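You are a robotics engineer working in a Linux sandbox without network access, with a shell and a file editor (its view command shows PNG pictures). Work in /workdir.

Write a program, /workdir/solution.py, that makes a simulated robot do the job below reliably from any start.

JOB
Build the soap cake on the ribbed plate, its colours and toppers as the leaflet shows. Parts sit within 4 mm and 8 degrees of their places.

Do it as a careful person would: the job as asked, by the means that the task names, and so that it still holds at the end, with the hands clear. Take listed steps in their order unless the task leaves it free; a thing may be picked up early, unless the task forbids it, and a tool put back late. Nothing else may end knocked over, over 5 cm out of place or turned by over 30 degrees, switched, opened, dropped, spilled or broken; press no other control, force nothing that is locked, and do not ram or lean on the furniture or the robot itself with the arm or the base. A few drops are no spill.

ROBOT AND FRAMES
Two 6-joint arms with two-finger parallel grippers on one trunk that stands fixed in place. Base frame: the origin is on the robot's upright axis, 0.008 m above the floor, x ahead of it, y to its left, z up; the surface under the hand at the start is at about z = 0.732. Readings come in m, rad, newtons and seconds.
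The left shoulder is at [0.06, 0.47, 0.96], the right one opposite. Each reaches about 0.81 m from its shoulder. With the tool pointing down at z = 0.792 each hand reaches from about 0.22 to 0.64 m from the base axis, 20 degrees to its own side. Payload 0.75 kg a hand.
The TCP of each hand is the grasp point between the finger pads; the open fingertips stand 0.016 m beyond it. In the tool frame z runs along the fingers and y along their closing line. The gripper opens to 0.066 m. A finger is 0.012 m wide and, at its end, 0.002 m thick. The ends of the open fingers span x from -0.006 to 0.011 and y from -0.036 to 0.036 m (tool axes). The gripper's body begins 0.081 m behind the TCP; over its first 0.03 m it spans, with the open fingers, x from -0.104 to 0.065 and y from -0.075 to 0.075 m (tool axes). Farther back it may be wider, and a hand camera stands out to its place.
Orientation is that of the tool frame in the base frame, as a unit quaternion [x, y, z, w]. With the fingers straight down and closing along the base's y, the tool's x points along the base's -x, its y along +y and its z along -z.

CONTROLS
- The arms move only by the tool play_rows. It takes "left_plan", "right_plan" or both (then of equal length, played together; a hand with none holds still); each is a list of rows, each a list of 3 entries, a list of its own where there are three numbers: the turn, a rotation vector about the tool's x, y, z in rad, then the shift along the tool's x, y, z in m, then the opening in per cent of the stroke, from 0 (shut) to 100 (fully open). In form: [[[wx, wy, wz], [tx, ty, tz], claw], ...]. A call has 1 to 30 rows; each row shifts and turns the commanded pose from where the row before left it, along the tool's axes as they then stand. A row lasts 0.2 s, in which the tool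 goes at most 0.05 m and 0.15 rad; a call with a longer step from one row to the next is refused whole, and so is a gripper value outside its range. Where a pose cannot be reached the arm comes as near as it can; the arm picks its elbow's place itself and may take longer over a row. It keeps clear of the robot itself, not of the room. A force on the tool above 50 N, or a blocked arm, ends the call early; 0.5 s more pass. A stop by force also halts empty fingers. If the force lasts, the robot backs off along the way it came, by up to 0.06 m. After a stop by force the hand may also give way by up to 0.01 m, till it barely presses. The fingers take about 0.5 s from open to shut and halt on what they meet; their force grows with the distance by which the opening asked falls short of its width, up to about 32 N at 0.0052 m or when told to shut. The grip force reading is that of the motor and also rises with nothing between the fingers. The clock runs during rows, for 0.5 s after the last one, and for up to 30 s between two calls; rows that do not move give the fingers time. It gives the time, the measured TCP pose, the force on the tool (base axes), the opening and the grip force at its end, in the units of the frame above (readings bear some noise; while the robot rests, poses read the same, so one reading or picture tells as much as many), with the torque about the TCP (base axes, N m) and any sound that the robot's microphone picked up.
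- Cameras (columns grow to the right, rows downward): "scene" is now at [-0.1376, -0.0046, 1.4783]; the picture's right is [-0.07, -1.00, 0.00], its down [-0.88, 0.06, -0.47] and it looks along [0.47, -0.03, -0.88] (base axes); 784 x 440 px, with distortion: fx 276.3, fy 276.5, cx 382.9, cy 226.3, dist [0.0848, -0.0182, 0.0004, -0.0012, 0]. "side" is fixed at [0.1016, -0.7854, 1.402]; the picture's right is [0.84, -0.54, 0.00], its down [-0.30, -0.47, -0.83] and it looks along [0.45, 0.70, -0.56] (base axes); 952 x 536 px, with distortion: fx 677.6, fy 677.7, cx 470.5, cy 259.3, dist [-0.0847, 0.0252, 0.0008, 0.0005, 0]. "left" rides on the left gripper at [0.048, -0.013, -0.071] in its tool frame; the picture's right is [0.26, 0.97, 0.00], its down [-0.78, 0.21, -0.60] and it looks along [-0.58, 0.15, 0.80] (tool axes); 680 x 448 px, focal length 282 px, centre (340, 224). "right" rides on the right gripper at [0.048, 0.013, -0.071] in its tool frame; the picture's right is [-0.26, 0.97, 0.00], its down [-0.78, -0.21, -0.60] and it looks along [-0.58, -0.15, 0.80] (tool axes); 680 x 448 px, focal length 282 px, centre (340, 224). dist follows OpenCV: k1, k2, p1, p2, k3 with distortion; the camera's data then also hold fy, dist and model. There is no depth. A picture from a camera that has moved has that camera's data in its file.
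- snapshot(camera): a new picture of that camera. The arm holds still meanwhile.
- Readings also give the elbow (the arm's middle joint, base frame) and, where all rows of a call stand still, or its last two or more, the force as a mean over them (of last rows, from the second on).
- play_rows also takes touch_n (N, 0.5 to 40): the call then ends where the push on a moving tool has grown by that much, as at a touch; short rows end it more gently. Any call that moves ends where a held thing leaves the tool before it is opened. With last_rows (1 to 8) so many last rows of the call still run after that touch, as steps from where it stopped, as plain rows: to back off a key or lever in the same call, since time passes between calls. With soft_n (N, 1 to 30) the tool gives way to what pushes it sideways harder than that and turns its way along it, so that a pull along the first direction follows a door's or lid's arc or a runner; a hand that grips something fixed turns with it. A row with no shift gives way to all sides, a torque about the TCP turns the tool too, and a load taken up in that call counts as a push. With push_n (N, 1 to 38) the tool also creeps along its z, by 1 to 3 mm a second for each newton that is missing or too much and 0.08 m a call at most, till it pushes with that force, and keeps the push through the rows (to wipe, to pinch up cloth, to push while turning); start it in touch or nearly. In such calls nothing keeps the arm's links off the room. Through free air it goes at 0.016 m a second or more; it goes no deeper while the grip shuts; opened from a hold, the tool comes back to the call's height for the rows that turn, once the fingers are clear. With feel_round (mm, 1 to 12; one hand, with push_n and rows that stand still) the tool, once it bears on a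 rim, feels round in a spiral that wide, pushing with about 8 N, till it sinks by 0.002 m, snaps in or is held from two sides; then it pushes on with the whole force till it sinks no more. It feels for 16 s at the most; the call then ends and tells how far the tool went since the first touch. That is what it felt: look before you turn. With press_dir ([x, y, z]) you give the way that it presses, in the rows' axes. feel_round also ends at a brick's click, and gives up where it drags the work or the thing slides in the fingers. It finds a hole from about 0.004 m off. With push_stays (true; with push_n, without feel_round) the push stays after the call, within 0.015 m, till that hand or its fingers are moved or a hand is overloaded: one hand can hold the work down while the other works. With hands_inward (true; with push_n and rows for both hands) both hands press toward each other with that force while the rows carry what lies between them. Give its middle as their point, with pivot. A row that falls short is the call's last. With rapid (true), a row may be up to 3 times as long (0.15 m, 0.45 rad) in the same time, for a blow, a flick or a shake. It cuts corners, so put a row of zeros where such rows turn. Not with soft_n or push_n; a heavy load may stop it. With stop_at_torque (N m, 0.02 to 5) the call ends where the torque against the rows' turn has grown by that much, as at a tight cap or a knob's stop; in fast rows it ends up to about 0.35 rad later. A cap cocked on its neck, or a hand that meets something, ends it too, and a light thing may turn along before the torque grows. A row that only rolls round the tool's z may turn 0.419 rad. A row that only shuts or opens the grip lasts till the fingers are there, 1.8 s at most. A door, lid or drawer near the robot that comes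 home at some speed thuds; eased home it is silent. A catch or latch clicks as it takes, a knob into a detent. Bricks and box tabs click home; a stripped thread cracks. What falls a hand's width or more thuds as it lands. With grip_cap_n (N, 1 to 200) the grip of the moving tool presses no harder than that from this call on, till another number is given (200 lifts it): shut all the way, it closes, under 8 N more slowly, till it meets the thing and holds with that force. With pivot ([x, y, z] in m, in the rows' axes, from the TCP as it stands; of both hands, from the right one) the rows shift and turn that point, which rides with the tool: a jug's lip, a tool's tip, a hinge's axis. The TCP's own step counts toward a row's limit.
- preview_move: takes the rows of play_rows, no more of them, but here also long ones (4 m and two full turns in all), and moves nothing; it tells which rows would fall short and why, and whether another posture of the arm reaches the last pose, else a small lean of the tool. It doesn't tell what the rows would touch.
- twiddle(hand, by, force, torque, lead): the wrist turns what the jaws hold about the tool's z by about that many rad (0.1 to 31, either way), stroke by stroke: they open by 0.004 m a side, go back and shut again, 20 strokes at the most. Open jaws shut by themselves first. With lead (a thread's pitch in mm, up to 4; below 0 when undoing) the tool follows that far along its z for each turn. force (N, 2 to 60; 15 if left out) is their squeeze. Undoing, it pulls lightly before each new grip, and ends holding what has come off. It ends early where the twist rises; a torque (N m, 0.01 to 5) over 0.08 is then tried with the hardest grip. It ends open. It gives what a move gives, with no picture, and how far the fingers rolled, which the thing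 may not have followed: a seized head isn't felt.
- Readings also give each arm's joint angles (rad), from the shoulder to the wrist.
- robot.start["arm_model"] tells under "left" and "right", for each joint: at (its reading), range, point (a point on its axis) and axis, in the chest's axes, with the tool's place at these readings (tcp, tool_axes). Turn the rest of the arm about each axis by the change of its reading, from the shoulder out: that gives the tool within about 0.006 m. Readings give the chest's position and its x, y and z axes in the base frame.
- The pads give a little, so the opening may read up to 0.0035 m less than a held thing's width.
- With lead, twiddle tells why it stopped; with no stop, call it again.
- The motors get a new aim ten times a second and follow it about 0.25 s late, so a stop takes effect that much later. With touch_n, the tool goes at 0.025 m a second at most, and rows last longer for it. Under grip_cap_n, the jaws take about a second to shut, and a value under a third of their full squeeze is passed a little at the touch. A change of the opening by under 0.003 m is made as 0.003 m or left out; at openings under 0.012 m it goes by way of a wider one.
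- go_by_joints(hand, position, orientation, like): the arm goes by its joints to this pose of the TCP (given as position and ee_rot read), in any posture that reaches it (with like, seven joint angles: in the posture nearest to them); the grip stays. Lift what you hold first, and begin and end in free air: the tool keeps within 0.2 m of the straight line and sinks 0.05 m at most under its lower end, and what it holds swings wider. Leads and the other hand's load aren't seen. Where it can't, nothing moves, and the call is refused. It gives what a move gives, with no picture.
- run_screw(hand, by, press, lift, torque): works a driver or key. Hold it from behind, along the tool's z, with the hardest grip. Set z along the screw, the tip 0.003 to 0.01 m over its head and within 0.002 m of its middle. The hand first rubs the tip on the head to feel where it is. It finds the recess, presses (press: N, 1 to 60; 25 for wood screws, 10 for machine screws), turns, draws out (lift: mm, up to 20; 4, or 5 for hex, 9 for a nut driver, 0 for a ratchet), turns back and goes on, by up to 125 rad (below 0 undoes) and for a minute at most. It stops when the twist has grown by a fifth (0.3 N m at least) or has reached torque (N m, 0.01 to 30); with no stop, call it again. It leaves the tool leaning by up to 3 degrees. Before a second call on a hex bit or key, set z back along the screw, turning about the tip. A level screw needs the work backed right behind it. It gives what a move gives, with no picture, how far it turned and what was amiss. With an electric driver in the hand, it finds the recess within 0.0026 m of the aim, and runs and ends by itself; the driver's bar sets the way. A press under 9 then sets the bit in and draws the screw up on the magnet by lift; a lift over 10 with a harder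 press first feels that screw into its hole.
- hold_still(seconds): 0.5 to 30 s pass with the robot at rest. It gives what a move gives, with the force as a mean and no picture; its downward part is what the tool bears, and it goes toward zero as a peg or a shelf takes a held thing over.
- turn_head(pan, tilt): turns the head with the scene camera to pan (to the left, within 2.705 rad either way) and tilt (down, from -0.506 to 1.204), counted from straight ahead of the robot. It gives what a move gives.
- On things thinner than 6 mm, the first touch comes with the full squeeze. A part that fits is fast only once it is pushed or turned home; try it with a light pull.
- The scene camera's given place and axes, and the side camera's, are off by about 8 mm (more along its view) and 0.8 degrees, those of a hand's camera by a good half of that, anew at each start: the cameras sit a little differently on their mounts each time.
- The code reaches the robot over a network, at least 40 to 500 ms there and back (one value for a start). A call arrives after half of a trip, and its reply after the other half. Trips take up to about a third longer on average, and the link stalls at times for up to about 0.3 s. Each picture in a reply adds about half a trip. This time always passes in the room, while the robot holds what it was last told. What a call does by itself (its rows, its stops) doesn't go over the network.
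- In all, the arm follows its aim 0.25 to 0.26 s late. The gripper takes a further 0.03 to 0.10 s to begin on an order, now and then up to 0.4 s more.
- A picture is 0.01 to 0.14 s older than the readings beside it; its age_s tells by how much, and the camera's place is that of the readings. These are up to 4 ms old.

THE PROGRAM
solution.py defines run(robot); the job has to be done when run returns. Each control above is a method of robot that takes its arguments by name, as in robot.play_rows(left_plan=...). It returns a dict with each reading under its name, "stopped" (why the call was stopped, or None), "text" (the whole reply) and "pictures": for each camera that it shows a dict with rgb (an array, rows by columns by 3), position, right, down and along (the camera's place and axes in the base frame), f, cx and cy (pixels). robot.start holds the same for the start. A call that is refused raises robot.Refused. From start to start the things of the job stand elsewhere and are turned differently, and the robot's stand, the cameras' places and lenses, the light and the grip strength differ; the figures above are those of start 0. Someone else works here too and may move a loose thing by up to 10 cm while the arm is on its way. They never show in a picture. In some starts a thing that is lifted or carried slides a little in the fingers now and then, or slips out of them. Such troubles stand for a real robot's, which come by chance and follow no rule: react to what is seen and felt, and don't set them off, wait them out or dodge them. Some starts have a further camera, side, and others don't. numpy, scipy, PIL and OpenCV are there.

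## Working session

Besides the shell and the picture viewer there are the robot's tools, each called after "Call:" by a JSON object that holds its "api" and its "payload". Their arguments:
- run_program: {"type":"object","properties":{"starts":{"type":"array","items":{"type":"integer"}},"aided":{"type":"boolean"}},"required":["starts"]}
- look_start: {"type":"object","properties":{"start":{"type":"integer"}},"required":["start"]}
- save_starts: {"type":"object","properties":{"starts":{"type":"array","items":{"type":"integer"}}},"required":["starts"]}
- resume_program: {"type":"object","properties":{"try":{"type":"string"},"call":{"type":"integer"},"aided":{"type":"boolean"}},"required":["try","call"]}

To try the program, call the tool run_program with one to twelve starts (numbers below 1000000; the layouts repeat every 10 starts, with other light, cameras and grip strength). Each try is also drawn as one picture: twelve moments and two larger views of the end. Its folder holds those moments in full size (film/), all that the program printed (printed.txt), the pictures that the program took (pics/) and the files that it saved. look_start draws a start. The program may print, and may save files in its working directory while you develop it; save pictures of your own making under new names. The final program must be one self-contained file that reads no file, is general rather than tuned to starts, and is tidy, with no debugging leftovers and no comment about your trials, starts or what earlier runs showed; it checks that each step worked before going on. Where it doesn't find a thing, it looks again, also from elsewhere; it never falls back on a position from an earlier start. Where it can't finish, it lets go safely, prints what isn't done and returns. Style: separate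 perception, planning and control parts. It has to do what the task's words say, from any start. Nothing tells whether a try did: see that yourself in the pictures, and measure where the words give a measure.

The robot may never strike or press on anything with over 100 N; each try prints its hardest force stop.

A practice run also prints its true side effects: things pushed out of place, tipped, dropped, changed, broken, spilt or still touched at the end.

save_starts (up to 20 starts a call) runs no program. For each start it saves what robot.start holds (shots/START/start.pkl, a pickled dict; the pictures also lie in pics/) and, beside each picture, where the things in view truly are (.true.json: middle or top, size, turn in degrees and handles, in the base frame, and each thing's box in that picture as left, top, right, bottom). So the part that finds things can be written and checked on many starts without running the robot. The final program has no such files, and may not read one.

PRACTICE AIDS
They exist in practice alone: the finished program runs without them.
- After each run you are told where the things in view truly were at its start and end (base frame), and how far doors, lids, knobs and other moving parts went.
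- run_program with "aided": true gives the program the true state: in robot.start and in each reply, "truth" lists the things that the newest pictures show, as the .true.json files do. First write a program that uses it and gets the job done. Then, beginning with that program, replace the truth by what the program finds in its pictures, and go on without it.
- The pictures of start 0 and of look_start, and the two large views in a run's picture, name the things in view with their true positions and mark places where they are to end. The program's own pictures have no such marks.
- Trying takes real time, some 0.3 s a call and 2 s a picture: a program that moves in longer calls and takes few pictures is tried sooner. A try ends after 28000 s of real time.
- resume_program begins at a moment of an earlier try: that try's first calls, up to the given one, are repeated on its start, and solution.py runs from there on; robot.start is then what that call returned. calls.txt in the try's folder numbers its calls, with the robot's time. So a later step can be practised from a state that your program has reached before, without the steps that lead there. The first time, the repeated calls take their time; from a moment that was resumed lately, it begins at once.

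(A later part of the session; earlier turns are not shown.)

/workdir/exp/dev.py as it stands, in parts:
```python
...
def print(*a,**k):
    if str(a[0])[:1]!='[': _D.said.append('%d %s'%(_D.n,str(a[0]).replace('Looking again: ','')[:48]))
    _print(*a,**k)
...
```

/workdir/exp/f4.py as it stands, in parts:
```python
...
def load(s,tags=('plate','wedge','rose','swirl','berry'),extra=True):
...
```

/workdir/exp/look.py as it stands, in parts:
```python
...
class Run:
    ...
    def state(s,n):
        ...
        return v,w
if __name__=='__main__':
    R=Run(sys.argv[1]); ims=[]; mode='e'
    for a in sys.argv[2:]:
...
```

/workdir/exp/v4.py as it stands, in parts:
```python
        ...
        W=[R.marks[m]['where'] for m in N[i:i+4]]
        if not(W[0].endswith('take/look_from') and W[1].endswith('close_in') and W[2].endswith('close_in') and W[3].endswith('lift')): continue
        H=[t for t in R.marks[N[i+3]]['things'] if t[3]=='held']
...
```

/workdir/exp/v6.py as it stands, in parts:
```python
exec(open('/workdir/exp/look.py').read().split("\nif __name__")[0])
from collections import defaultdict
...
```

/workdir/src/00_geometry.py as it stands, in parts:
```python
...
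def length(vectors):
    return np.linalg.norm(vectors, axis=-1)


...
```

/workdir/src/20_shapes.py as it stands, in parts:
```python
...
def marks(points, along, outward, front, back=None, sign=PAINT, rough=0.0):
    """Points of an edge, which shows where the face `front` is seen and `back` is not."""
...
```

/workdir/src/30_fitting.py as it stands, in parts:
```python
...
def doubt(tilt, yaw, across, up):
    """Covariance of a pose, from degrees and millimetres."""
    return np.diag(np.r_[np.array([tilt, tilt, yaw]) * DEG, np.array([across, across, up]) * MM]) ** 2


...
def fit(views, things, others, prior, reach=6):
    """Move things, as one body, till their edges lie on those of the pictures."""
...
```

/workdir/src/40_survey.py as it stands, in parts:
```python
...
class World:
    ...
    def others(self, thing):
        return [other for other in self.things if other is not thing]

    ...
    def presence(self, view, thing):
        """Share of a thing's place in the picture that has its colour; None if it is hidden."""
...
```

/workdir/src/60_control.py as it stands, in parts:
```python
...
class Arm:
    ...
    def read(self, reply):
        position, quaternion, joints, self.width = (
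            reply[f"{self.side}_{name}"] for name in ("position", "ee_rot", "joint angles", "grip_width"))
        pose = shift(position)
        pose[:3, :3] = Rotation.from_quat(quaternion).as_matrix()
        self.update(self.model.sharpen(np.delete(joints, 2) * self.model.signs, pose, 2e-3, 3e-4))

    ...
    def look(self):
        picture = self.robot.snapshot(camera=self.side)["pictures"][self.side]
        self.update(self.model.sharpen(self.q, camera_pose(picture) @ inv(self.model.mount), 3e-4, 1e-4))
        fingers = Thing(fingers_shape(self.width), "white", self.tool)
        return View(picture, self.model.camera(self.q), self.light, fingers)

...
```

```bash
cd /workdir && sed -n '95,138p;225,414p' src/40_survey.py
```

```text
        self.table = None       # corners of the part of the table top that the head sees
        self.loose = []         # parts that are not yet in their places, and the racks
        self.held = []          # the part in a hand, if there is one
        self.built = {}         # the part in each filled place
        self.unsure = set()     # places that need a look to tell whether they are well filled
        self.glimpses = {}      # for each topper, the first look that showed it in its place
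        self.refuted = []       # parts that a close look has shown not to be there

    def rescale(self, factor):
        self.scale *= factor
        self.shapes = kit_shapes(self.scale)
        self.plate.shape = self.shapes["plate"]

    @property
    def cake(self):
        return [self.plate, *self.built.values()]

    @property
    def things(self):
        return [*self.cake, *self.loose, *self.held] + ([self.leaflet] if self.leaflet else [])

    def table_spots(self, spacing, inset=0.05):
        """A grid of points on the table top."""
        spots = np.array(list(product(*(np.arange(*span, spacing) for span in WORK_AREA.T),
                                      [self.level])))
        edges = ConvexHull(self.table[:, :2]).equations
        return spots[(spots[:, :2] @ edges[:, :2].T + edges[:, 2]).max(1) < -inset]

    def others(self, thing):
        return [other for other in self.things if other is not thing]

    def parts(self, kind):
        return [thing for thing in self.loose if thing.kind == kind]

    def on_cake(self, part):
        return length((part.centre - self.plate.centre)[:2]) < self.plate.shape.radius

    def forget(self, thing):
        self.loose = [other for other in self.loose if other is not thing]

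    def below(self, place):
        """The place of the part that carries a topper."""
        return next(other for other in self.built if other.slot == place.slot and other.name not in HEADS)

                return None
        part.pose = seat
        fit([view], [part], others, doubt(0.3, 2, 1.5, 0.3), 8)
        self.loose = [thing for thing in self.loose if thing in others]
        self.built[place] = part
        self.unsure.discard(place)
        return True

    def credit(self, place):
        """How many looks may speak against a place before it no longer counts as filled."""
        if place not in self.built:
            return 0
        return 2 if np.isinf(self.built[place].seen_from) else 5

    def grounds(self, view, pixel, above):
        """Heights of the surfaces on which a thing seen at this pixel could stand."""
        spot = view.on_level(pixel, self.level + above)
        inside = (spot[:2] > WORK_AREA[0]).all() and (spot[:2] < WORK_AREA[1]).all()
        levels = [self.level] if inside and view.shows(spot[None], self.things, -MM)[0] else []
        for thing in self.things:
            if thing is not self.leaflet and thing.shape.name not in HEADS:
                top = thing.corners[:, 2].max()
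                spot = view.on_level(pixel, top + above)
                if (thing.distance(spot - (above + 2 * MM) * Z) < 3 * MM
                        and view.shows(spot[None], self.things, -MM)[0]
                        and all(abs(top - level) > 4 * MM for level in levels)):
                    levels.append(top)
        return levels

    def recognise(self, view, colour, pixels, evidence):
        """The thing that explains a patch of colour best, if any does."""
        middle, guesses, breadth = pixels.mean(0), [], 3 if len(pixels) > 1500 else 1
        for name in KINDS[colour]:
            shape = self.shapes[name]
            for level in self.grounds(view, middle, shape.height * 0.45):
                spot = view.on_level(middle, level + shape.height * 0.45)
                zoom = view.f / ((spot - view.eye) @ view.pose[:3, 2])
                if not 0.4 < len(pixels) / (shape.radius * shape.height * zoom ** 2) < 15:
                    continue
                reach = np.ptp(pixels, axis=0).max() / 2 + 3
                for face, poses in enumerate(shape.rests(36 if name in RACKS else 18)):
                    things = [Thing(shape, colour, shift([*spot[:2], level]) @ pose) for pose in poses]
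                    slid = [(*slide(view, thing, evidence, reach), face, thing) for thing in things]
                    guesses += sorted(slid, key=lambda guess: -guess[1])[:(1 if face else 3) * breadth]
        enough = max([0.45] + [score - 0.2 for _, score, _, _ in guesses])
        best, best_worth = None, 0
        for pixel, score, face, thing in guesses:
            if score >= enough:
                move_to_pixel(thing, view, pixel)
                reach = 5 * MM * view.f / length(thing.centre - view.eye)
                if breadth > 1:
                    pixel, score = slide(view, thing, evidence, 2 * reach)
                    move_to_pixel(thing, view, pixel)
                result = self.settle(view, thing, reach)
                worth = result.closeness + score + 0.3 * result.hole + 0.5 * thing.seen_from * (face == 0)
                worth -= 0.1 * (thing.corners[:, 2].min() > self.level + 5 * MM)
                framed = view.frames(view.project(thing.corners)).mean()
                if result.good and worth > best_worth and framed > (0.9 if thing.shape.name in HEADS else 0.6):
                    best, best_worth = thing, worth
        return best

    def settle(self, view, thing, reach):
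        """Fit a thing that lies at rest, letting it tilt only where the picture asks for that."""
        if thing.shape.name in RACKS and not view.fingers:
            result = fit([view], [thing], self.things, doubt(0.3, 5, 20, 20), reach + 4)
            stand_on(thing, view.eye, self.level)
        else:
            result = fit([view], [thing], self.things, rest_doubt(thing, self.level, 1.2), reach + 2)
        thing.seen_from = length(thing.centre - view.eye)
        return result

    def presence(self, view, thing):
        """Share of a thing's place in the picture that has its colour; None if it is hidden."""
        corners = thing.shape.solids[0].corners
        mix = np.random.default_rng(0).dirichlet(np.full(len(corners), 2 / len(corners)), 60)
        points = carry(thing.pose, mix @ corners)
        points = points[view.shows(points, self.others(thing), 0)]
        column, row = view.project(points).round().astype(int).T
        counts = {colour: label[row, column].sum() for colour, label in view.labels.items()}
        return counts[thing.colour] / sum(counts.values()) if sum(counts.values()) > 40 else None

    def find_again(self, views, part):
        """A part as the last of some close looks shows it; the others settle how a topper lies."""
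        self.forget(part)
        self.review(views[-1])
        found = min(self.parts(part.kind), key=lambda thing: length(thing.centre - part.centre), default=None)
        if found and length(found.centre - part.centre) < 0.04:
            if part.shape.name in HEADS:
                self.orient(views, found)
            return found
        if part.colour == "white":      # against other white things, only its outline shows
            found = replace(part, seen_from=length(part.centre - views[-1].eye))
            self.orient(views, found)
            result = self.settle(views[-1], found, 3)
            if result.support > 0.7 and result.count > 30 and (self.presence(views[-1], found) or 0) > 0.8:
                self.loose.append(found)
                return found
        self.refuted.append(part)
        raise Trouble(f"the {part.shape.name} is not where it was seen")

    def explained(self, view, known):
        """Where the colour in a picture is that of a known thing, or the white of the room."""
        spots = self.table_spots(0.02, inset=0.01)
        spots = np.vstack([spots, spots - 0.08 * X])
        spots = spots[((spots - view.eye) @ view.pose[:3, 2] > 0.01) & ~PLATFORM.hides(view.eye, spots, 0)]
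        room = np.ones(view.size[::-1], np.uint8)
        if len(spots):
            cv2.fillConvexPoly(room, cv2.convexHull(view.project(spots).astype(np.int32)), 0)
        above_bands = [replace(thing, pose=thing.pose @ shift(0.7 * thing.shape.height * Z)
                               @ np.diag([1, 1, 0.3, 1]))
                       for place, thing in self.built.items() if place.name not in HEADS]
        explained = (view.mask(known, grow=1) | (room > 0)) & ~view.mask(above_bands) & view.labels["white"]
        for colour, names in KINDS.items():
            alike = [thing for thing in known if thing.colour == colour and thing.shape.name in names]
            explained |= view.mask(alike, grow=1) & view.labels[colour]
        return explained

    def ground_under(self, thing):
        """Height of the surface that a thing most likely rests on."""
        lowest = np.r_[thing.centre[:2], thing.corners[:, 2].min()]
        tops = [other.corners[:, 2].max() for other in self.others(thing) if other.distance(lowest) < 0.015]
        return min([self.level, *tops], key=lambda top: abs(top - lowest[2]))

    def orient(self, views, topper):
        """Settle how a topper lies, from its outline in some close looks and from its height."""
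        others, ground = self.others(topper), np.r_[topper.centre[:2], self.ground_under(topper)]
        evidence = [np.float32(view.labels[topper.colour] & ~self.explained(view, others))
                    - view.labels["table"] for view in views]

        def worth(guess):
            upright = tilt_of(guess.pose) < DEG
            closeness = fit(views, [guess], others, doubt(0.5 if upright else 12, 12, 5, 2), 10).closeness
            cover = np.mean([slide(view, guess, each, 0, halo=14)[1] for view, each in zip(views, evidence)])
            hovering = abs(guess.corners[:, 2].min() - ground[2])
            return 1.5 * closeness + cover - 12 * hovering + 0.13 * upright

        best = max((replace(topper, pose=shift(ground) @ pose) for pose in np.vstack(topper.shape.rests(16))),
                   key=worth)
        topper.pose = at_rest(topper.shape, best.pose, ground[2])

    def review(self, view):
        """Check the known things against a picture, and add those that are new in it."""
        doubtful = []
        for thing in self.loose:
            presence, distance = self.presence(view, thing), length(thing.centre - view.eye)
            if presence is None or distance > (0.35 if view.fingers else 2):
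                continue
            if presence < 0.25:
                self.forget(thing)
            elif presence < 0.6 or distance < max(thing.seen_from, 0.22):
                kept = replace(thing)
                result = self.settle(view, thing, 5 * MM * view.f / distance)
                if result.support < 0.75 or result.hole < 0.4 or kept.seen_from > 0.4 > distance:
                    self.forget(thing)
                    doubtful.append(thing if result.good else kept)
        self.discover(view)
        self.loose += [thing for thing in doubtful
                       if not any(other.colour == thing.colour and other.distance(thing.centre) < 0.01
                                  for other in self.loose)]

    def discover(self, view):
        explained = self.explained(view, self.things)
        for colour in PARTS if view.fingers else KINDS:
            fresh = view.labels[colour] & ~explained
            fresh = cv2.morphologyEx(fresh.astype(np.uint8), cv2.MORPH_OPEN, None)
            bridged = cv2.dilate(fresh * np.uint8(colour != "white"), None, iterations=6)
            for pixels in blobs(fresh | (bridged & view.labels["white"]), 9):
                for _ in range(3):
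                    pixels = pixels[fresh[pixels[:, 1], pixels[:, 0]] > 0]
                    evidence = fresh.astype(np.float32) - view.labels["table"]
                    thing = len(pixels) >= 9 and self.recognise(view, colour, pixels, evidence)
                    if not thing:
                        break
                    explained |= view.mask([thing], grow=2) & view.labels[colour]
                    fresh[explained] = 0
                    self.add(thing, view)

    def add(self, thing, view):
        """Take in a newly seen thing, unless a closer look has shown otherwise."""
        rivals = [other for other in self.things
                  if min(other.distance(thing.centre), thing.distance(other.centre)) < 3 * MM]
        refuted = any(other.kind == thing.kind and length(other.centre - thing.centre) < 0.012
                      for other in self.refuted)
        if thing.seen_from > 0.45 and (view.fingers or refuted):
            return
        if all(other in self.loose and other.shape.name not in RACKS
               and other.seen_from > 0.8 * thing.seen_from for other in rivals):
            self.loose = [other for other in self.loose if other not in rivals] + [thing]
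```

```bash
cd /workdir && cat src/60_control.py; cat exp/x3.py; cat exp/dev.py
```

```text
# =============================================================================
# Control: moving the arms and the head
# =============================================================================

class Lag:
    """Learns how far beyond its goal each joint has to be commanded.

    That is the sum of a drifting offset, a share of the joint's load, and its friction.
    """
    NOISE = np.array([1.7, 3.5, 3, 3, 3, 3]) * 1e-3

    def __init__(self):
        self.terms = np.transpose([[0, -7, 0, 0, 0, 0], [0, -2, -2, 0, 0, 0],
                                   [1.5, 15, 5, 1, 1, 1]]) * 1e-3
        spread = np.transpose([[4, 6, 5, 4, 4, 4], [0, 1, 1.5, 0, 0, 0], [1, 4, 3, 1, 1, 1]]) * 1e-3
        self.doubt = spread[:, :, None] ** 2 * np.eye(3)

    def predict(self, torque, way):
        return self.terms[:, 0] + self.terms[:, 1] * torque + self.terms[:, 2] * way

    def learn(self, torque, way, lag, travelled):
        self.doubt[:, 0, 0] += 0.0007 ** 2 + 0.003 ** 2 * travelled
        causes = np.column_stack([np.ones(6), torque, way])
        spread = np.einsum("jab,jb->ja", self.doubt, causes)
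        gain = spread * ((np.abs(way) == 1) / ((spread * causes).sum(1) + self.NOISE ** 2))[:, None]
        self.terms += gain * (lag - self.predict(torque, way)).clip(-0.02, 0.02)[:, None]
        self.doubt -= gain[:, :, None] * spread[:, None]


class Arm:
    """One arm. Its poses are true ones; it works out what the motors have to be told."""

    def __init__(self, robot, side):
        self.robot, self.side = robot, side
        self.model, self.lag = ArmModel(side, robot.start), Lag()
        self.light = None                   # how its camera sees colours
        self.load = self.in_hand = None     # the held part, and its pose in the tool frame
        self.opening = STROKE
        self.read(robot.start)
        self.command, self.in_step, self.parked = self.q, False, False

    def read(self, reply):
        position, quaternion, joints, self.width = (
            reply[f"{self.side}_{name}"] for name in ("position", "ee_rot", "joint angles", "grip_width"))
        pose = shift(position)
        pose[:3, :3] = Rotation.from_quat(quaternion).as_matrix()
        self.update(self.model.sharpen(np.delete(joints, 2) * self.model.signs, pose, 2e-3, 3e-4))

    def update(self, q):
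        self.q, self.tool = q, self.model.tool(q)
        if self.load:
            self.load.pose = self.tool @ self.in_hand

    def look(self):
        picture = self.robot.snapshot(camera=self.side)["pictures"][self.side]
        self.update(self.model.sharpen(self.q, camera_pose(picture) @ inv(self.model.mount), 3e-4, 1e-4))
        fingers = Thing(fingers_shape(self.width), "white", self.tool)
        return View(picture, self.model.camera(self.q), self.light, fingers)

    def play(self, commands, **options):
        rows, claw = [], float(np.clip(100 * self.opening / STROKE, 0, 100))
        for command in np.clip(commands, JOINT_MIN, JOINT_MAX):
            stride = length((self.model.nominal(command) - self.model.nominal(self.command))[:3, 3])
            count = int(max(stride / 0.035, np.abs(command - self.command).sum() / 0.145)) + 2
            poses = np.array([self.model.nominal(q) for q in np.linspace(self.command, command, count)])
            steps = [untwist(step).tolist() for step in inv(poses[:-1]) @ poses[1:]]
            rows += [[step[:3], step[3:], claw] for step in steps]
            self.command = command
        rows += [[[0] * 3, [0] * 3, claw]] * 3      # time for the arm to come to rest
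        self.parked = False
        for first in range(0, len(rows), 30):
            reply = self.robot.play_rows(**{f"{self.side}_plan": rows[first:first + 30]}, **options)
            self.read(reply)
            if reply["stopped"]:
                self.command = self.q + self.lag.predict(self.model.gravity(self.q), 0)
                self.in_step = False
                raise Trouble(f"the {self.side} arm was stopped: {reply['stopped']}")

    def get_in_step(self):
        """Rows are relative, so the commanded pose has to be set anew once it is in doubt."""
        pose = self.model.nominal(self.command)
        with suppress(self.robot.Refused):
            reply = self.robot.go_by_joints(
                hand=self.side, position=pose[:3, 3].tolist(),
                orientation=Rotation.from_matrix(pose[:3, :3]).as_quat().tolist(),
                like=np.insert(self.command * self.model.signs, 2, 0).tolist())
            self.read(reply)
            self.in_step = not reply["stopped"]

    def follow(self, path, free=True):
        """Go through some postures; `free` tells that the hand touches nothing at the end."""
        start, way, commands = self.q, np.zeros(6), []
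        for before, q in zip([start, *path], path):
            way, torque = np.clip(way + (q - before) / 0.001, -1, 1), self.model.gravity(q)
            commands.append(q + self.lag.predict(torque, way))
        self.play(commands)
        if free:
            self.lag.learn(torque, way, self.command - self.q, length(self.q - start))
            self.in_step &= np.abs(self.q - path[-1]).max() < 0.03

    def line_to(self, tool, point=PAD):
        """Postures that take a point of the tool along a straight line."""
        spin = untwist(inv(self.tool) @ tool) * [1, 1, 1, 0, 0, 0]
        way = carry(tool, point) - carry(self.tool, point)
        path = [self.q]
        for share in np.linspace(0, 1, int(length(way) / (8 * MM) + length(spin) / 0.1) + 2)[1:]:
            pose = shift(share * way) @ self.tool @ about(point, twist(share * spin))
            path.append(self.model.solve(pose, path[-1], point))
        return path[1:]

    def glide(self, tool, point=PAD, free=True):
        self.follow(self.line_to(tool, point), free)

    def align(self, tool, point, tolerance, tries=5):
        """Glide, and correct till the point is in place; gives what it still misses by."""
        for _ in range(tries):
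            self.glide(tool, point)
            miss = carry(self.tool, point) - carry(tool, point)
            if length(miss * [1, 1, 0.4]) < tolerance:
                break
        return miss

    def rise(self, height):
        self.glide(shift(height * Z) @ self.tool)

    def squeeze(self, force):
        self.play([self.command], grip_cap_n=force)

    def grip(self):
        """Shut the fingers gently, then firmly."""
        self.opening = 0
        self.squeeze(6)
        self.squeeze(20)

    def release(self):
        self.load, self.opening = None, opening_for(self.width, taking=False)
        self.play([self.command])


class Body:
    """Both arms and the head. One arm works at a time, and the other waits aside."""

    def __init__(self, robot, world):
        self.robot, self.world = robot, world
        self.arms = {side: Arm(robot, side) for side in ("left", "right")}
        self.models = [arm.model for arm in self.arms.values()]
        self.head_error, self.head_light = np.eye(4), None

    def move(self, arm, q):
        load = carry(arm.in_hand, arm.load.shape.corners) if arm.load else ()
        arm.follow(route(arm.model, arm.q, q, max(arm.width, arm.opening),
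                         self.world.others(arm.load), self.world.level, load))
        if not arm.in_step:
            arm.get_in_step()

    def park(self, but=None):
        for arm in self.arms.values():
            if arm is not but and not arm.parked:
                spot = [0.27, 0.62 * arm.model.outward, self.world.level + 0.18]
                self.move(arm, arm.model.postures(tool_pose(spot, 0, 0)))
                arm.parked = True

    def travel(self, arm, q):
        self.park(but=arm)
        self.move(arm, q)

    def look_from(self, side, q):
        self.travel(self.arms[side], q)
        return self.arms[side].look()

    def overview(self, pan=0.0, tilt=0.85):
        """The head camera's view of the table, with both arms out of the way."""
        self.park()
        self.robot.turn_head(pan=pan, tilt=tilt)
        picture = self.robot.snapshot(camera="scene")["pictures"]["scene"]
        view = View(picture, camera_pose(picture) @ self.head_error)
        if not self.world.built:        # only the bare plate tells how white looks
            self.head_light = measure_light([view], self.world.plate.centre, 0.26)
        view.balance(self.head_light)
        return view




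# ---- practice only: lay toppers down first, so that the job has to cope with them ----
_rp=Transfer.relay_poses.func; _D.want=None; _D.laid=Counter(); _D.res=[]
def _relay_poses(s):
    sh=s.thing.shape
    if _D.want: s.thing.shape=replace(sh,undersides=tuple(np.sin(a*DEG)*X-np.cos(a*DEG)*Z for a in _D.want))
    try: return _rp(s)
    finally: s.thing.shape=sh
Transfer.relay_poses=cached_property(_relay_poses); Transfer.relay_poses.__set_name__(Transfer,'relay_poses')
def _truth(name,at):
    T=[x for x in _D.log[-1][2].get('truth') or [] if name in x['name'] and length(at-x['centre'])<.06]
    return min(T,key=lambda x:length(at-x['centre'])) if T else None
_fetch=Job.fetch
def _fetch2(s,places):
    name=places[0].name; up=[p for p in s.world.parts(places[0].kind) if not p.toppled and p.centre[0]<.62]
    if up and _D.laid[name]<dict(swirl=4,berry=2,rose=1).get(name,0):
        _D.laid[name]+=1; _D.want=({'swirl':60,'rose':100,'berry':86}[name],)
        try: s.handler.take(up[0],None); s.handler.deliver(None)
        finally: _D.want=None
    else: _fetch(s,places)
Job.fetch=_fetch2
def _sdn(r,b,s,arm,stand):
    T=_truth(b.shape.name,b.centre); _D.res.append('%s%d>%s'%(b.shape.name[0],tilt_of(stand.tool@inv(stand.grasp.pose))/DEG,T and round(T['tilt']))); _p('SETDOWN',_D.res[-1])
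_wrap(Handler,'set_down',before=lambda s,arm,st:arm.load,after=_sdn)
# ---- development only: logging ----
import pickle as _pk, time as _tm, traceback as _tb, sys as _sys
np.set_printoptions(linewidth=200,suppress=True,precision=3)
class _D: fits=[]; log=[]; job=None; n=0; truth=None; marks=[]
class _Rec:
    def __init__(s,r): s._r=r; s.start=r.start; s.Refused=r.Refused; _D.log=[('start',{},{k:v for k,v in r.start.items() if k!='pictures'})]; _D.n=0; _D.marks=[]
    def __getattr__(s,name):
        def call(**kw):
            w=_D.job.world
            if _D.log[-1][0]=='snapshot' and getattr(_D,'view',None) is not None:
                v=_D.view; _D.marks.append(dict(n=_D.n,where=_D.where,pose=v.pose,light=getattr(v,'light',None),scale=w.scale,level=w.level,things=[(t.shape.name,t.colour,t.pose,'held' if t in w.held else 'cake' if t in w.cake else 'loose') for t in w.things if t is not w.leaflet],tool=v.fingers[0].pose if v.fingers else None))
            _D.n+=1
            try: r=getattr(s._r,name)(**kw)
            except s.Refused as e: _D.log.append((name,kw,str(e))); _p('REFUSED',name,e); raise
            c=dict(r); c['pictures']={k:{a:b for a,b in p.items() if a!='rgb'} for k,p in r.get('pictures',{}).items()}
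            if name=='snapshot':
                _D.where='/'.join(f.name for f in _tb.extract_stack()[:-1] if f.name not in('call','look','run','build','advance','<module>','w') and f.filename.split('/')[-1][:2] in('so','60','70','75','80','<s'))
                if type(s._r).__name__=='Mock': cv2.imwrite('%03d_%s.png'%(_D.n,kw['camera']),r['pictures'][kw['camera']]['rgb'][:,:,::-1])
            if r.get('stopped'): _p('STOP',r['stopped'])
            _D.log.append((name,kw,c)); return r
        return call
def _p(*a): print('[%d]'%_D.n,*a,flush=True)
def _six(P): return (untwist(P)*np.r_[[1/DEG]*3,[1e3]*3]).round(1)
def _wrap(cls,name,before=None,after=None):
    f=getattr(cls,name) if cls else globals()[name]
    def w(*a,**k):
        b=before(*a,**k) if before else None; r=f(*a,**k)
        if after: after(r,b,*a,**k)
        return r
    setattr(cls,name,w) if cls else globals().__setitem__(name,w)
def _sd(s): return 'None' if s is None else '%s fam%s skew%d lean%d cost%.1f q%s'%(s.side,s.grasp.family[0],s.grasp.skew,s.grasp.lean,s.cost,s.q.round(2))
_wrap(Job,'run',before=lambda s:setattr(_D,'job',s))
_wrap(View,'__init__',before=lambda s,*a,**k:setattr(_D,'view',s))
_wrap(None,'calibrate',after=lambda r,b,*a:_p('calib',r[0][:3,3],'yaw %.1f'%(heading(r[0][:,0])/DEG),'scale %.3f'%(r[1]*_D.job.world.scale),len(r[2]),'misfit',np.percentile(r[2],[50,75,100]).round(1)))
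_wrap(LeafletReader,'steps',after=lambda r,b,s:_p('steps',r and ' '.join(p[0].colour+''.join(str(x.slot)[0] for x in p) for p in r)))
_wrap(Handler,'take',before=lambda s,part,place,*a,**k:_p('TAKE',place,part.kind,part.centre,'tilt %d'%(tilt_of(part.pose)/DEG)))
_wrap(Transfer,'take',after=lambda r,b,s:_p('  plan',_sd(r)))
_wrap(Transfer,'put',after=lambda r,b,*a:_p('  put',r[1],_sd(r[0])))
_wrap(Arm,'align',before=lambda *a,**k:_D.n,after=lambda r,b,*a,**k:_p('    align',(r*1e3).round(1),_D.n-b))
_wrap(Arm,'grip',after=lambda r,b,s:_p('  grip %.1f'%(s.width*1e3)))
_wrap(None,'fit',after=lambda *a,**k:_fit(*a,**k))
_wrap(None,'find_in_hand',before=lambda v,p,*a:p.pose,after=lambda r,b,v,p,t,*a:_p('    inhand',bool(r),_six(shift(-PAD)@inv(t)@p.pose@inv(b)@t@shift(PAD)),'sup %.2f'%_D.fit.support,_D.fit.count))
def _rel():
    w=_D.job.world; g=getattr(_D,'place',None)
    return _six(inv(w.seat(g))@least_move(w.held[0].shape,w.seat(g),w.held[0].pose)@w.seat(g)) if w.held and g and (g.name not in HEADS or any(o.slot==g.slot and o.name not in HEADS for o in w.built)) else ''
_wrap(Handler,'insert',before=lambda s,a,st,p:setattr(_D,'place',p))
_wrap(World,'track_cake',before=lambda s,*a:s.plate.pose,after=lambda r,b,s,*a:s.held and _p('    cake',_six(inv(b)@s.plate.pose),'sup %.2f'%_D.fit.support,_D.fit.count,'part',_rel()))
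def _fit(r,b,v,T,*a,**k): _D.fit=r; _D.fits.append((r,T[0],T[0].pose)); del _D.fits[:-200]
def _judged(r,seat,w,v,p):
    f,t,P=_D.fits[0]
    if r is not None: _p('  JUDGE',p.name,p.slot,r,_six(inv(seat)@least_move(t.shape,seat,P)@seat),'sup %.2f'%f.support,f.shown)
_wrap(World,'judge',before=lambda w,v,p:(_D.fits.clear(),w.seat(p))[1],after=_judged)
_wrap(None,'best_fit',before=lambda *a,**k:_D.fits.clear(),after=lambda r,b,*a,**k:setattr(_D,'fit',max((f[0] for f in _D.fits),key=lambda f:f.closeness)))
_wrap(Scout,'survey',after=lambda r,b,s:_p('survey',s.world.plate.pose[:3,3],dict(Counter(t.shape.name for t in s.world.loose))))
_wrap(Scout,'get_bearings',after=lambda r,b,s:_p('stock',dict(Counter(t.shape.name for t in s.world.loose))))
_run=run
def run(robot):
    t0=_tm.process_time(); _D.view=None
    try: _run(_Rec(robot))
    except Exception: _tb.print_exc(file=_sys.stdout)
    finally: _pk.dump((_D.log,_D.marks),open('log.pkl','wb')); _p('cpu %.0f'%(_tm.process_time()-t0))
_wrap(None,'best_shove',after=lambda r,b,m,w,T,s:_p('SHOVE',T[0].kind,T[0].centre,r and (r[0],r[1].round(2),(r[3]-r[2])[:3,3])))
_run2=run; _print=print; _D.said=[]; _D.res=[]
def print(*a,**k):
    if str(a[0])[:1]!='[': _D.said.append('%d %s'%(_D.n,str(a[0]).replace('Looking again: ','')[:48]))
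    _print(*a,**k)
def run(robot):
    _run2(robot)
    if type(robot).__name__!='Mock': _print(' '*3000); _print(' | '.join(_D.said[-14:]),' '.join(_D.res),'calls',_D.n)
```

```bash
cd /workdir && python3 - <<'E'
import glob,pickle,json,numpy as np
from collections import defaultdict,Counter
c=Counter()
for f in glob.glob('shots/*/pics/000_scene.true.json'):
    for t in json.load(open(f))['things']:
        if t['tilt']>15: c[(t['name'],f.split('/')[1],t['tilt'])]+=1
print(len(glob.glob('shots/*')),list(c))
S=defaultdict(list)
for f in sorted(glob.glob('runs/*/log.pkl')):
    try: L=pickle.load(open(f,'rb'))
    except Exception: continue
    log=L[0] if isinstance(L,tuple) else L
    prev=None
    for l in log:
        r=l[2] if len(l)>2 else None
        if not isinstance(r,dict): continue
        clock=r.get('clock',None) or (prev[0] if prev else 0)
        if l[0]!='snapshot' or not r.get('truth'): 
            if 'clock' in r: last=r['clock']
            continue
        clock=r.get('clock',last)
        T=[t for t in r['truth'] if t['tilt']>25 and any(k in t['name'] for k in('swirl','berry','rose'))]
        if prev and 1<clock-prev[0]<30:
            for t in T:
                m=[p for p in prev[1] if p['name']==t['name'] and abs(p['tilt']-t['tilt'])<4 and abs(p['centre'][2]-t['centre'][2])<.0015 and np.linalg.norm(np.subtract(p['centre'],t['centre']))<.05]
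                if m: S[t['name'],int(round(t['tilt']/10)*10)].append((np.linalg.norm(np.subtract(m[0]['centre'],t['centre']))*1e3,clock-prev[0]))
        prev=(clock,T)
for k in sorted(S):
    a=np.array(S[k]); v=a[:,0]/a[:,1]; print(k,len(a),'mean %.2f mm/s'%(a[:,0].sum()/a[:,1].sum()),np.percentile(v[a[:,1]>4],[50,90,100]).round(2) if (a[:,1]>4).any() else '')
print([k for k in r if k!='text'] if isinstance(r,dict) else '')
L=pickle.load(open('runs/020_start40/log.pkl','rb'))[0]; s=[l for l in L if l[0]=='snapshot'][30][2]; print(list(s),s['pictures'])
E
cat > exp/w1.py <<'E'
exec(open('/workdir/exp/look.py').read().split("\nif __name__=='__main__'")[0])
import time
out=[]
for d in sys.argv[1:]:
    R=Run(d)
    for n,m in R.marks.items():
        if m['where'].endswith('close_in'):
            v,w=R.state(n); t=min(w.loose,key=lambda t:length(t.centre-m['tool'][:3,3]))
            p=w.presence(v,t); f=fit([v],[replace(t,seen_from=.1)],w.others(t),doubt(.01,.01,.01,.01),2)
            out.append((t.shape.name,-1 if p is None else round(float(p),2),round(f.support,2),f.count,d[-11:],n))
for name in('wedge','core','swirl','berry','rose'):
    o=[x for x in out if x[0]==name]; print(name,len(o),'hidden',sum(x[1]<0 for x in o),[x[1:] for x in sorted(o) if x[1]>=0][:4],'| sup',[x[1:] for x in sorted(o,key=lambda x:x[2])][:3])
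E
(timeout 500 python3 exp/w1.py runs/020_start* > /tmp/a.txt 2>&1 & timeout 500 python3 exp/w1.py runs/019_start* > /tmp/b.txt 2>&1; wait); cat /tmp/a.txt /tmp/b.txt; sed -n '1,60p' src/40_survey.py
```

```text
50 [('soap berry', '17', 64), ('soap berry', '27', 64), ('soap berry', '800007', 64), ('soap berry', '67', 64), ('soap berry', '7', 64)]
wedge 218 hidden 0 [(0.55, np.float64(1.0), np.int64(93), '020_start48', 252), (0.59, np.float64(1.0), np.int64(93), '020_start48', 250), (0.74, np.float64(0.99), np.int64(82), '020_start44', 296), (0.75, np.float64(0.99), np.int64(98), '020_start44', 242)] | sup [(0.8, np.float64(0.73), np.int64(32), '020_start47', 117), (1.0, np.float64(0.83), np.int64(63), '020_start45', 185), (1.0, np.float64(0.84), np.int64(68), '020_start42', 214)]
core 24 hidden 0 [(0.78, np.float64(1.0), np.int64(56), '020_start54', 388), (0.79, np.float64(1.0), np.int64(56), '020_start54', 390), (0.83, np.float64(1.0), np.int64(56), '020_start49', 367), (0.88, np.float64(1.0), np.int64(56), '020_start49', 369)] | sup [(0.97, np.float64(0.96), np.int64(54), '020_start45', 389), (0.98, np.float64(0.96), np.int64(47), '020_start46', 425), (0.97, np.float64(0.98), np.int64(55), '020_start40', 430)]
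swirl 88 hidden 0 [(0.97, np.float64(0.96), np.int64(48), '020_start47', 435), (0.97, np.float64(0.98), np.int64(50), '020_start40', 515), (0.97, np.float64(0.98), np.int64(51), '020_start41', 429), (0.97, np.float64(0.98), np.int64(51), '020_start44', 527)] | sup [(1.0, np.float64(0.34), np.int64(18), '020_start42', 502), (0.98, np.float64(0.76), np.int64(37), '020_start42', 500), (1.0, np.float64(0.83), np.int64(39), '020_start54', 506)]
berry 94 hidden 0 [(0.84, np.float64(0.97), np.int64(57), '020_start44', 555), (0.86, np.float64(0.96), np.int64(49), '020_start49', 573), (0.88, np.float64(0.98), np.int64(57), '020_start46', 651), (0.91, np.float64(0.96), np.int64(54), '020_start46', 649)] | sup [(1.0, np.float64(0.84), np.int64(41), '020_start45', 560), (1.0, np.float64(0.88), np.int64(46), '020_start45', 562), (0.98, np.float64(0.91), np.int64(49), '020_start48', 613)]
rose 30 hidden 0 [(0.87, np.float64(0.98), np.int64(44), '020_start49', 634), (0.97, np.float64(0.91), np.int64(42), '020_start40', 716), (0.97, np.float64(1.0), np.int64(40), '020_start49', 632), (0.98, np.float64(0.93), np.int64(54), '020_start54', 682)] | sup [(0.97, np.float64(0.91), np.int64(42), '020_start40', 716), (0.98, np.float64(0.93), np.int64(56), '020_start41', 637), (0.98, np.float64(0.93), np.int64(55), '020_start41', 640)]
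wedge 210 hidden 0 [(0.0, np.float64(0.01), np.int64(1), '019_start30', 342), (0.02, np.float64(0.01), np.int64(1), '019_start31', 129), (0.78, np.float64(0.94), np.int64(63), '019_start33', 296), (0.79, np.float64(0.88), np.int64(49), '019_start33', 298)] | sup [(0.0, np.float64(0.01), np.int64(1), '019_start30', 342), (0.02, np.float64(0.01), np.int64(1), '019_start31', 129), (0.83, np.float64(0.65), np.int64(28), '019_start32', 274)]
core 24 hidden 0 [(0.52, np.float64(0.98), np.int64(55), '019_start30', 468), (0.56, np.float64(1.0), np.int64(56), '019_start30', 471), (0.58, np.float64(1.0), np.int64(56), '019_start30', 494), (0.59, np.float64(1.0), np.int64(56), '019_start30', 496)] | sup [(0.98, np.float64(0.82), np.int64(41), '019_start36', 484), (0.98, np.float64(0.91), np.int64(51), '019_start38', 400), (0.52, np.float64(0.98), np.int64(55), '019_start30', 468)]
swirl 94 hidden 0 [(0.97, np.float64(1.0), np.int64(50), '019_start35', 389), (0.98, np.float64(0.85), np.int64(45), '019_start30', 802), (0.98, np.float64(0.85), np.int64(51), '019_start30', 723), (0.98, np.float64(0.94), np.int64(46), '019_start32', 626)] | sup [(0.98, np.float64(0.85), np.int64(51), '019_start30', 723), (0.98, np.float64(0.85), np.int64(45), '019_start30', 802), (1.0, np.float64(0.87), np.int64(46), '019_start33', 444)]
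berry 74 hidden 0 [(0.86, np.float64(0.94), np.int64(49), '019_start34', 664), (0.88, np.float64(0.78), np.int64(46), '019_start36', 717), (0.89, np.float64(0.94), np.int64(50), '019_start32', 768), (0.9, np.float64(0.98), np.int64(57), '019_start36', 684)] | sup [(0.88, np.float64(0.78), np.int64(46), '019_start36', 717), (1.0, np.float64(0.9), np.int64(43), '019_start37', 749), (1.0, np.float64(0.92), np.int64(45), '019_start39', 563)]
rose 24 hidden 0 [(0.95, np.float64(1.0), np.int64(43), '019_start39', 621), (0.97, np.float64(0.98), np.int64(46), '019_start32', 830), (0.97, np.float64(1.0), np.int64(40), '019_start36', 970), (0.97, np.float64(1.0), np.int64(40), '019_start37', 809)] | sup [(0.98, np.float64(0.93), np.int64(55), '019_start31', 650), (0.98, np.float64(0.94), np.int64(46), '019_start32', 139), (0.98, np.float64(0.95), np.int64(56), '019_start31', 653)]
# =============================================================================
# Perception: what lies where
# =============================================================================

PARTS = {"pink": ["wedge", "rose"], "purple": ["wedge"], "yellow": ["wedge"], "green": ["wedge"],
         "brown": ["core"], "red": ["berry"], "white": ["swirl"]}
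RACKS = ["rack of 4", "rack of 5"]
KINDS = {"wood": RACKS, **PARTS}
WORK_AREA = np.array([[0.12, -0.9], [1.05, 0.9]])
WORK_MIDDLE = np.array([0.48, 0, 0.735])    # roughly; the true level is measured


def blobs(mask, least=6):
    """Patches of a mask, the largest first, each as its pixels."""
    count, index, stats, _ = cv2.connectedComponentsWithStats(mask.astype(np.uint8))
    for number in sorted(range(1, count), key=lambda n: -stats[n, 4]):
        left, top, width, height, area = stats[number]
        if area >= least:
            patch = index[top:top + height, left:left + width] == number
            yield np.argwhere(patch)[:, ::-1] + [left, top]


def table_outline(view):
    table = cv2.morphologyEx(view.labels["table"].astype(np.uint8), cv2.MORPH_OPEN, None)
    return cv2.convexHull(next(blobs(table), np.zeros((1, 2))).astype(np.int32))[:, 0]


def covered_table(view):
    """Where something stands before the table, within the table's outline."""
    within = cv2.fillConvexPoly(np.zeros(view.size[::-1], np.uint8), table_outline(view), 1)
    return cv2.erode(within, None, iterations=3) > view.labels["table"]


def move_to_pixel(thing, view, pixel):
    thing.pose = shift(view.on_level(pixel, thing.centre[2]) - thing.centre) @ thing.pose


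def stand_on(thing, eye, level):
    """Give a thing of unknown size the size at which it stands on the table; returns the factor."""
    factor = (eye[2] - level) / (eye[2] - thing.pose[2, 3])
    thing.shape = thing.shape.scaled(factor)
    thing.pose = shift((thing.pose[:3, 3] - eye) * (factor - 1)) @ thing.pose
    return factor


def find_leaflet(view, level):
    """The leaflet, from the largest notch in the table's outline."""
    white = cv2.morphologyEx(view.labels["white"].astype(np.uint8), cv2.MORPH_CLOSE, None)
    sheets = cv2.morphologyEx(white * covered_table(view), cv2.MORPH_OPEN, None)
    for pixels in islice(blobs(sheets, 300), 3):
        def border(axis, pick, keep):
            at = np.unique(pixels[:, axis])[keep]
            return siegelslopes([pick(pixels[pixels[:, axis] == a, 1 - axis]) for a in at], at)

        slope, start = border(0, max, slice(5, -5))
        sides = border(1, min, slice(1, -3)), border(1, max, slice(1, -3))
        ends = [np.linalg.solve([[-slope, 1], [1, -lean]], [start, at]) for lean, at in sides]
        left, right = view.on_level(np.add(ends, [[-0.5, 0.5], [0.5, 0.5]]), level)
        if 0.28 < length(left - right) < 0.65:
            pose = shift((left + right) / 2) @ turn(2, heading(left - right) - np.pi / 2)Traceback (most recent call last):
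  File "<stdin>", line 15, in <module>
KeyError: 2
```

```bash
cd /workdir && cat > exp/w2.py <<'E'
import glob,pickle,json,sys,numpy as np
from collections import defaultdict,Counter
S=defaultdict(list)
for f in sorted(glob.glob(sys.argv[1])):
    try: L=pickle.load(open(f,'rb'))
    except Exception: continue
    if not isinstance(L,tuple): continue
    prev=None; last=0
    for l in L[0]:
        if not isinstance(l,tuple) or not isinstance(l[2],dict): continue
        r=l[2]; last=clock=r.get('clock',last)
        if l[0]!='snapshot' or not r.get('truth'): continue
        T=[t for t in r['truth'] if t['tilt']>25 and any(k in t['name'] for k in('swirl','berry','rose'))]
        if prev and 1<clock-prev[0]<30:
            for t in T:
                m=[p for p in prev[1] if p['name']==t['name'] and abs(p['tilt']-t['tilt'])<4 and abs(p['centre'][2]-t['centre'][2])<.0015 and np.linalg.norm(np.subtract(p['centre'],t['centre']))<.05]
                if m: S[t['name'],int(round(t['tilt']/10)*10)].append((np.linalg.norm(np.subtract(m[0]['centre'],t['centre']))*1e3,clock-prev[0]))
        prev=(clock,T)
for k in sorted(S):
    a=np.array(S[k]); v=a[:,0]/a[:,1]; print(k,len(a),'mean %.2f mm/s'%(a[:,0].sum()/a[:,1].sum()),np.percentile(v[a[:,1]>4],[50,90,100]).round(2) if (a[:,1]>4).any() else '')
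E
python3 exp/w2.py 'runs/*/log.pkl'; python3 - <<'E'
import pickle,numpy as np
L=pickle.load(open('/workdir/runs/020_start40/log.pkl','rb'))[0]; s=[l for l in L if l[0]=='snapshot'][30][2]; print(list(s),s['pictures'],s['text'][:300])
i=[k for k,l in enumerate(L) if l[1].get('grip_cap_n')==6][12]
for k in range(i-8,i+4): print(k,L[k][0],len(L[k][1].get('left_plan') or L[k][1].get('right_plan') or []),L[k][2].get('clock'),L[k][1].get('grip_cap_n'))
E
sed -n '60,92p' src/40_survey.py; ls -d runs/01[3-8]* | tr '\n' ' '; grep -n "^import\|^from" src/00_geometry.py
```

```text
('soap berry', 30) 2 mean 2.01 mm/s [1.83 1.83 1.83]
('soap berry', 60) 587 mean 0.00 mm/s [0. 0. 0.]
('soap berry', 90) 314 mean 0.00 mm/s [0. 0. 0.]
('soap berry', 120) 17 mean 0.00 mm/s [0. 0. 0.]
('soap berry', 180) 4 mean 2.57 mm/s [2.42 2.73 2.85]
('soap swirl', 30) 12 mean 0.32 mm/s [0.   1.72 1.79]
('soap swirl', 70) 213 mean 0.01 mm/s [0.   0.   0.25]
('soap swirl', 80) 452 mean 0.00 mm/s [0. 0. 0.]
('soap swirl', 100) 40 mean 0.00 mm/s [0. 0. 0.]
('soap swirl', 110) 1250 mean 0.00 mm/s [0.   0.   0.91]
('soap swirl', 120) 2154 mean 0.00 mm/s [0.   0.   0.25]
['stopped', 'text', 'taken', 'pictures'] {'right': {'position': array([ 0.3961, -0.2022,  0.8398]), 'right': array([0.1655, 0.9848, 0.0532]), 'down': array([ 0.6744, -0.1524,  0.7224]), 'along': array([ 0.7196, -0.0837, -0.6894]), 'f': 282.1, 'cx': 340.0, 'cy': 224.0, 'age_s': 0.033}} taken
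480 snapshot 0 None None
481 play_rows 11 1381.6 None
482 play_rows 4 1383.2 None
483 snapshot 0 None None
484 play_rows 7 1387.4 None
485 play_rows 4 1389.0 None
486 snapshot 0 None None
487 play_rows 4 1391.3 None
488 play_rows 4 1394.3 6
489 play_rows 4 1395.9 20
490 play_rows 10 1398.7 None
491 snapshot 0 None None
            pose = shift((left + right) / 2) @ turn(2, heading(left - right) - np.pi / 2)
            leaflet = Thing(leaflet_shape(length(left - right)), "white", pose)
            if fit([view], [leaflet], [], doubt(0.2, 1, 5, 1), 5).count > 40:
                return leaflet
    return None


def rest_doubt(thing, level, height):
    """How far off the pose of a part at rest may be."""
    perched = thing.corners[:, 2].min() > level + 4 * MM
    lying = thing.toppled or abs(thing.pose[2, 2]) < 0.5
    return doubt(8 if perched or lying else 0.3, 12, 5, 4 if perched else height)


def find_in_hand(view, part, tool, others):
    """Fit a held part, which may have slid or swung between the fingers; tells if it is there."""
    axes = np.kron(np.eye(2), tool[:3, :3])
    prior = axes @ np.diag([1.5 * DEG, 3 * DEG, 2 * DEG, 1 * MM, 1 * MM, 1 * MM]) ** 2 @ axes.T
    across, guesses = unit(np.cross(tool[:3, 1], part.pose[:3, 2])), []
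    cants, swing_odds = ((0, -12, 12, -24, 24), 0.75) if part.shape.name in HEADS else ((0,), 0.9)
    for drop, angle, cant in product((0, 5, 11), (0, -15, 15, -35, 35), cants):
        swung = twist(np.r_[(angle * tool[:3, 1] + cant * across) * DEG, 0, 0, 0])
        guesses.append((about(carry(tool, PAD), swung) @ shift(-drop * MM * Z),
                        0.9 ** np.count_nonzero([drop, cant]) * (swing_odds if angle else 1)))
    return best_fit([view], [part], others, guesses, prior, 9)


class World:
    """All that is known of the table."""

    def __init__(self):
        self.scale, self.level = 1.0, WORK_MIDDLE[2]
        self.shapes = kit_shapes(self.scale)
runs/013_start0 runs/013_start2 runs/013_start9 runs/014_start21 runs/014_start22 runs/014_start23 runs/014_start24 runs/014_start25 runs/014_start26 runs/014_start27 runs/014_start28 runs/015_start18 runs/015_start3 runs/015_start9 runs/016_start0 runs/016_start3 runs/016_start5 runs/016_start8 runs/017_start0 runs/017_start7 runs/017_start8 runs/017_start9 runs/018_start0 runs/018_start7 runs/018_start8 runs/018_start9 6:from collections import Counter
7:from contextlib import contextmanager, suppress
8:from copy import copy
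9:from dataclasses import dataclass, replace
10:from functools import cache, cached_property
11:from itertools import compress, islice, product
13:import cv2
14:import numpy as np
15:from scipy.optimize import least_squares, linear_sum_assignment
16:from scipy.spatial import ConvexHull
17:from scipy.spatial.transform import Rotation
18:from scipy.stats import siegelslopes
```

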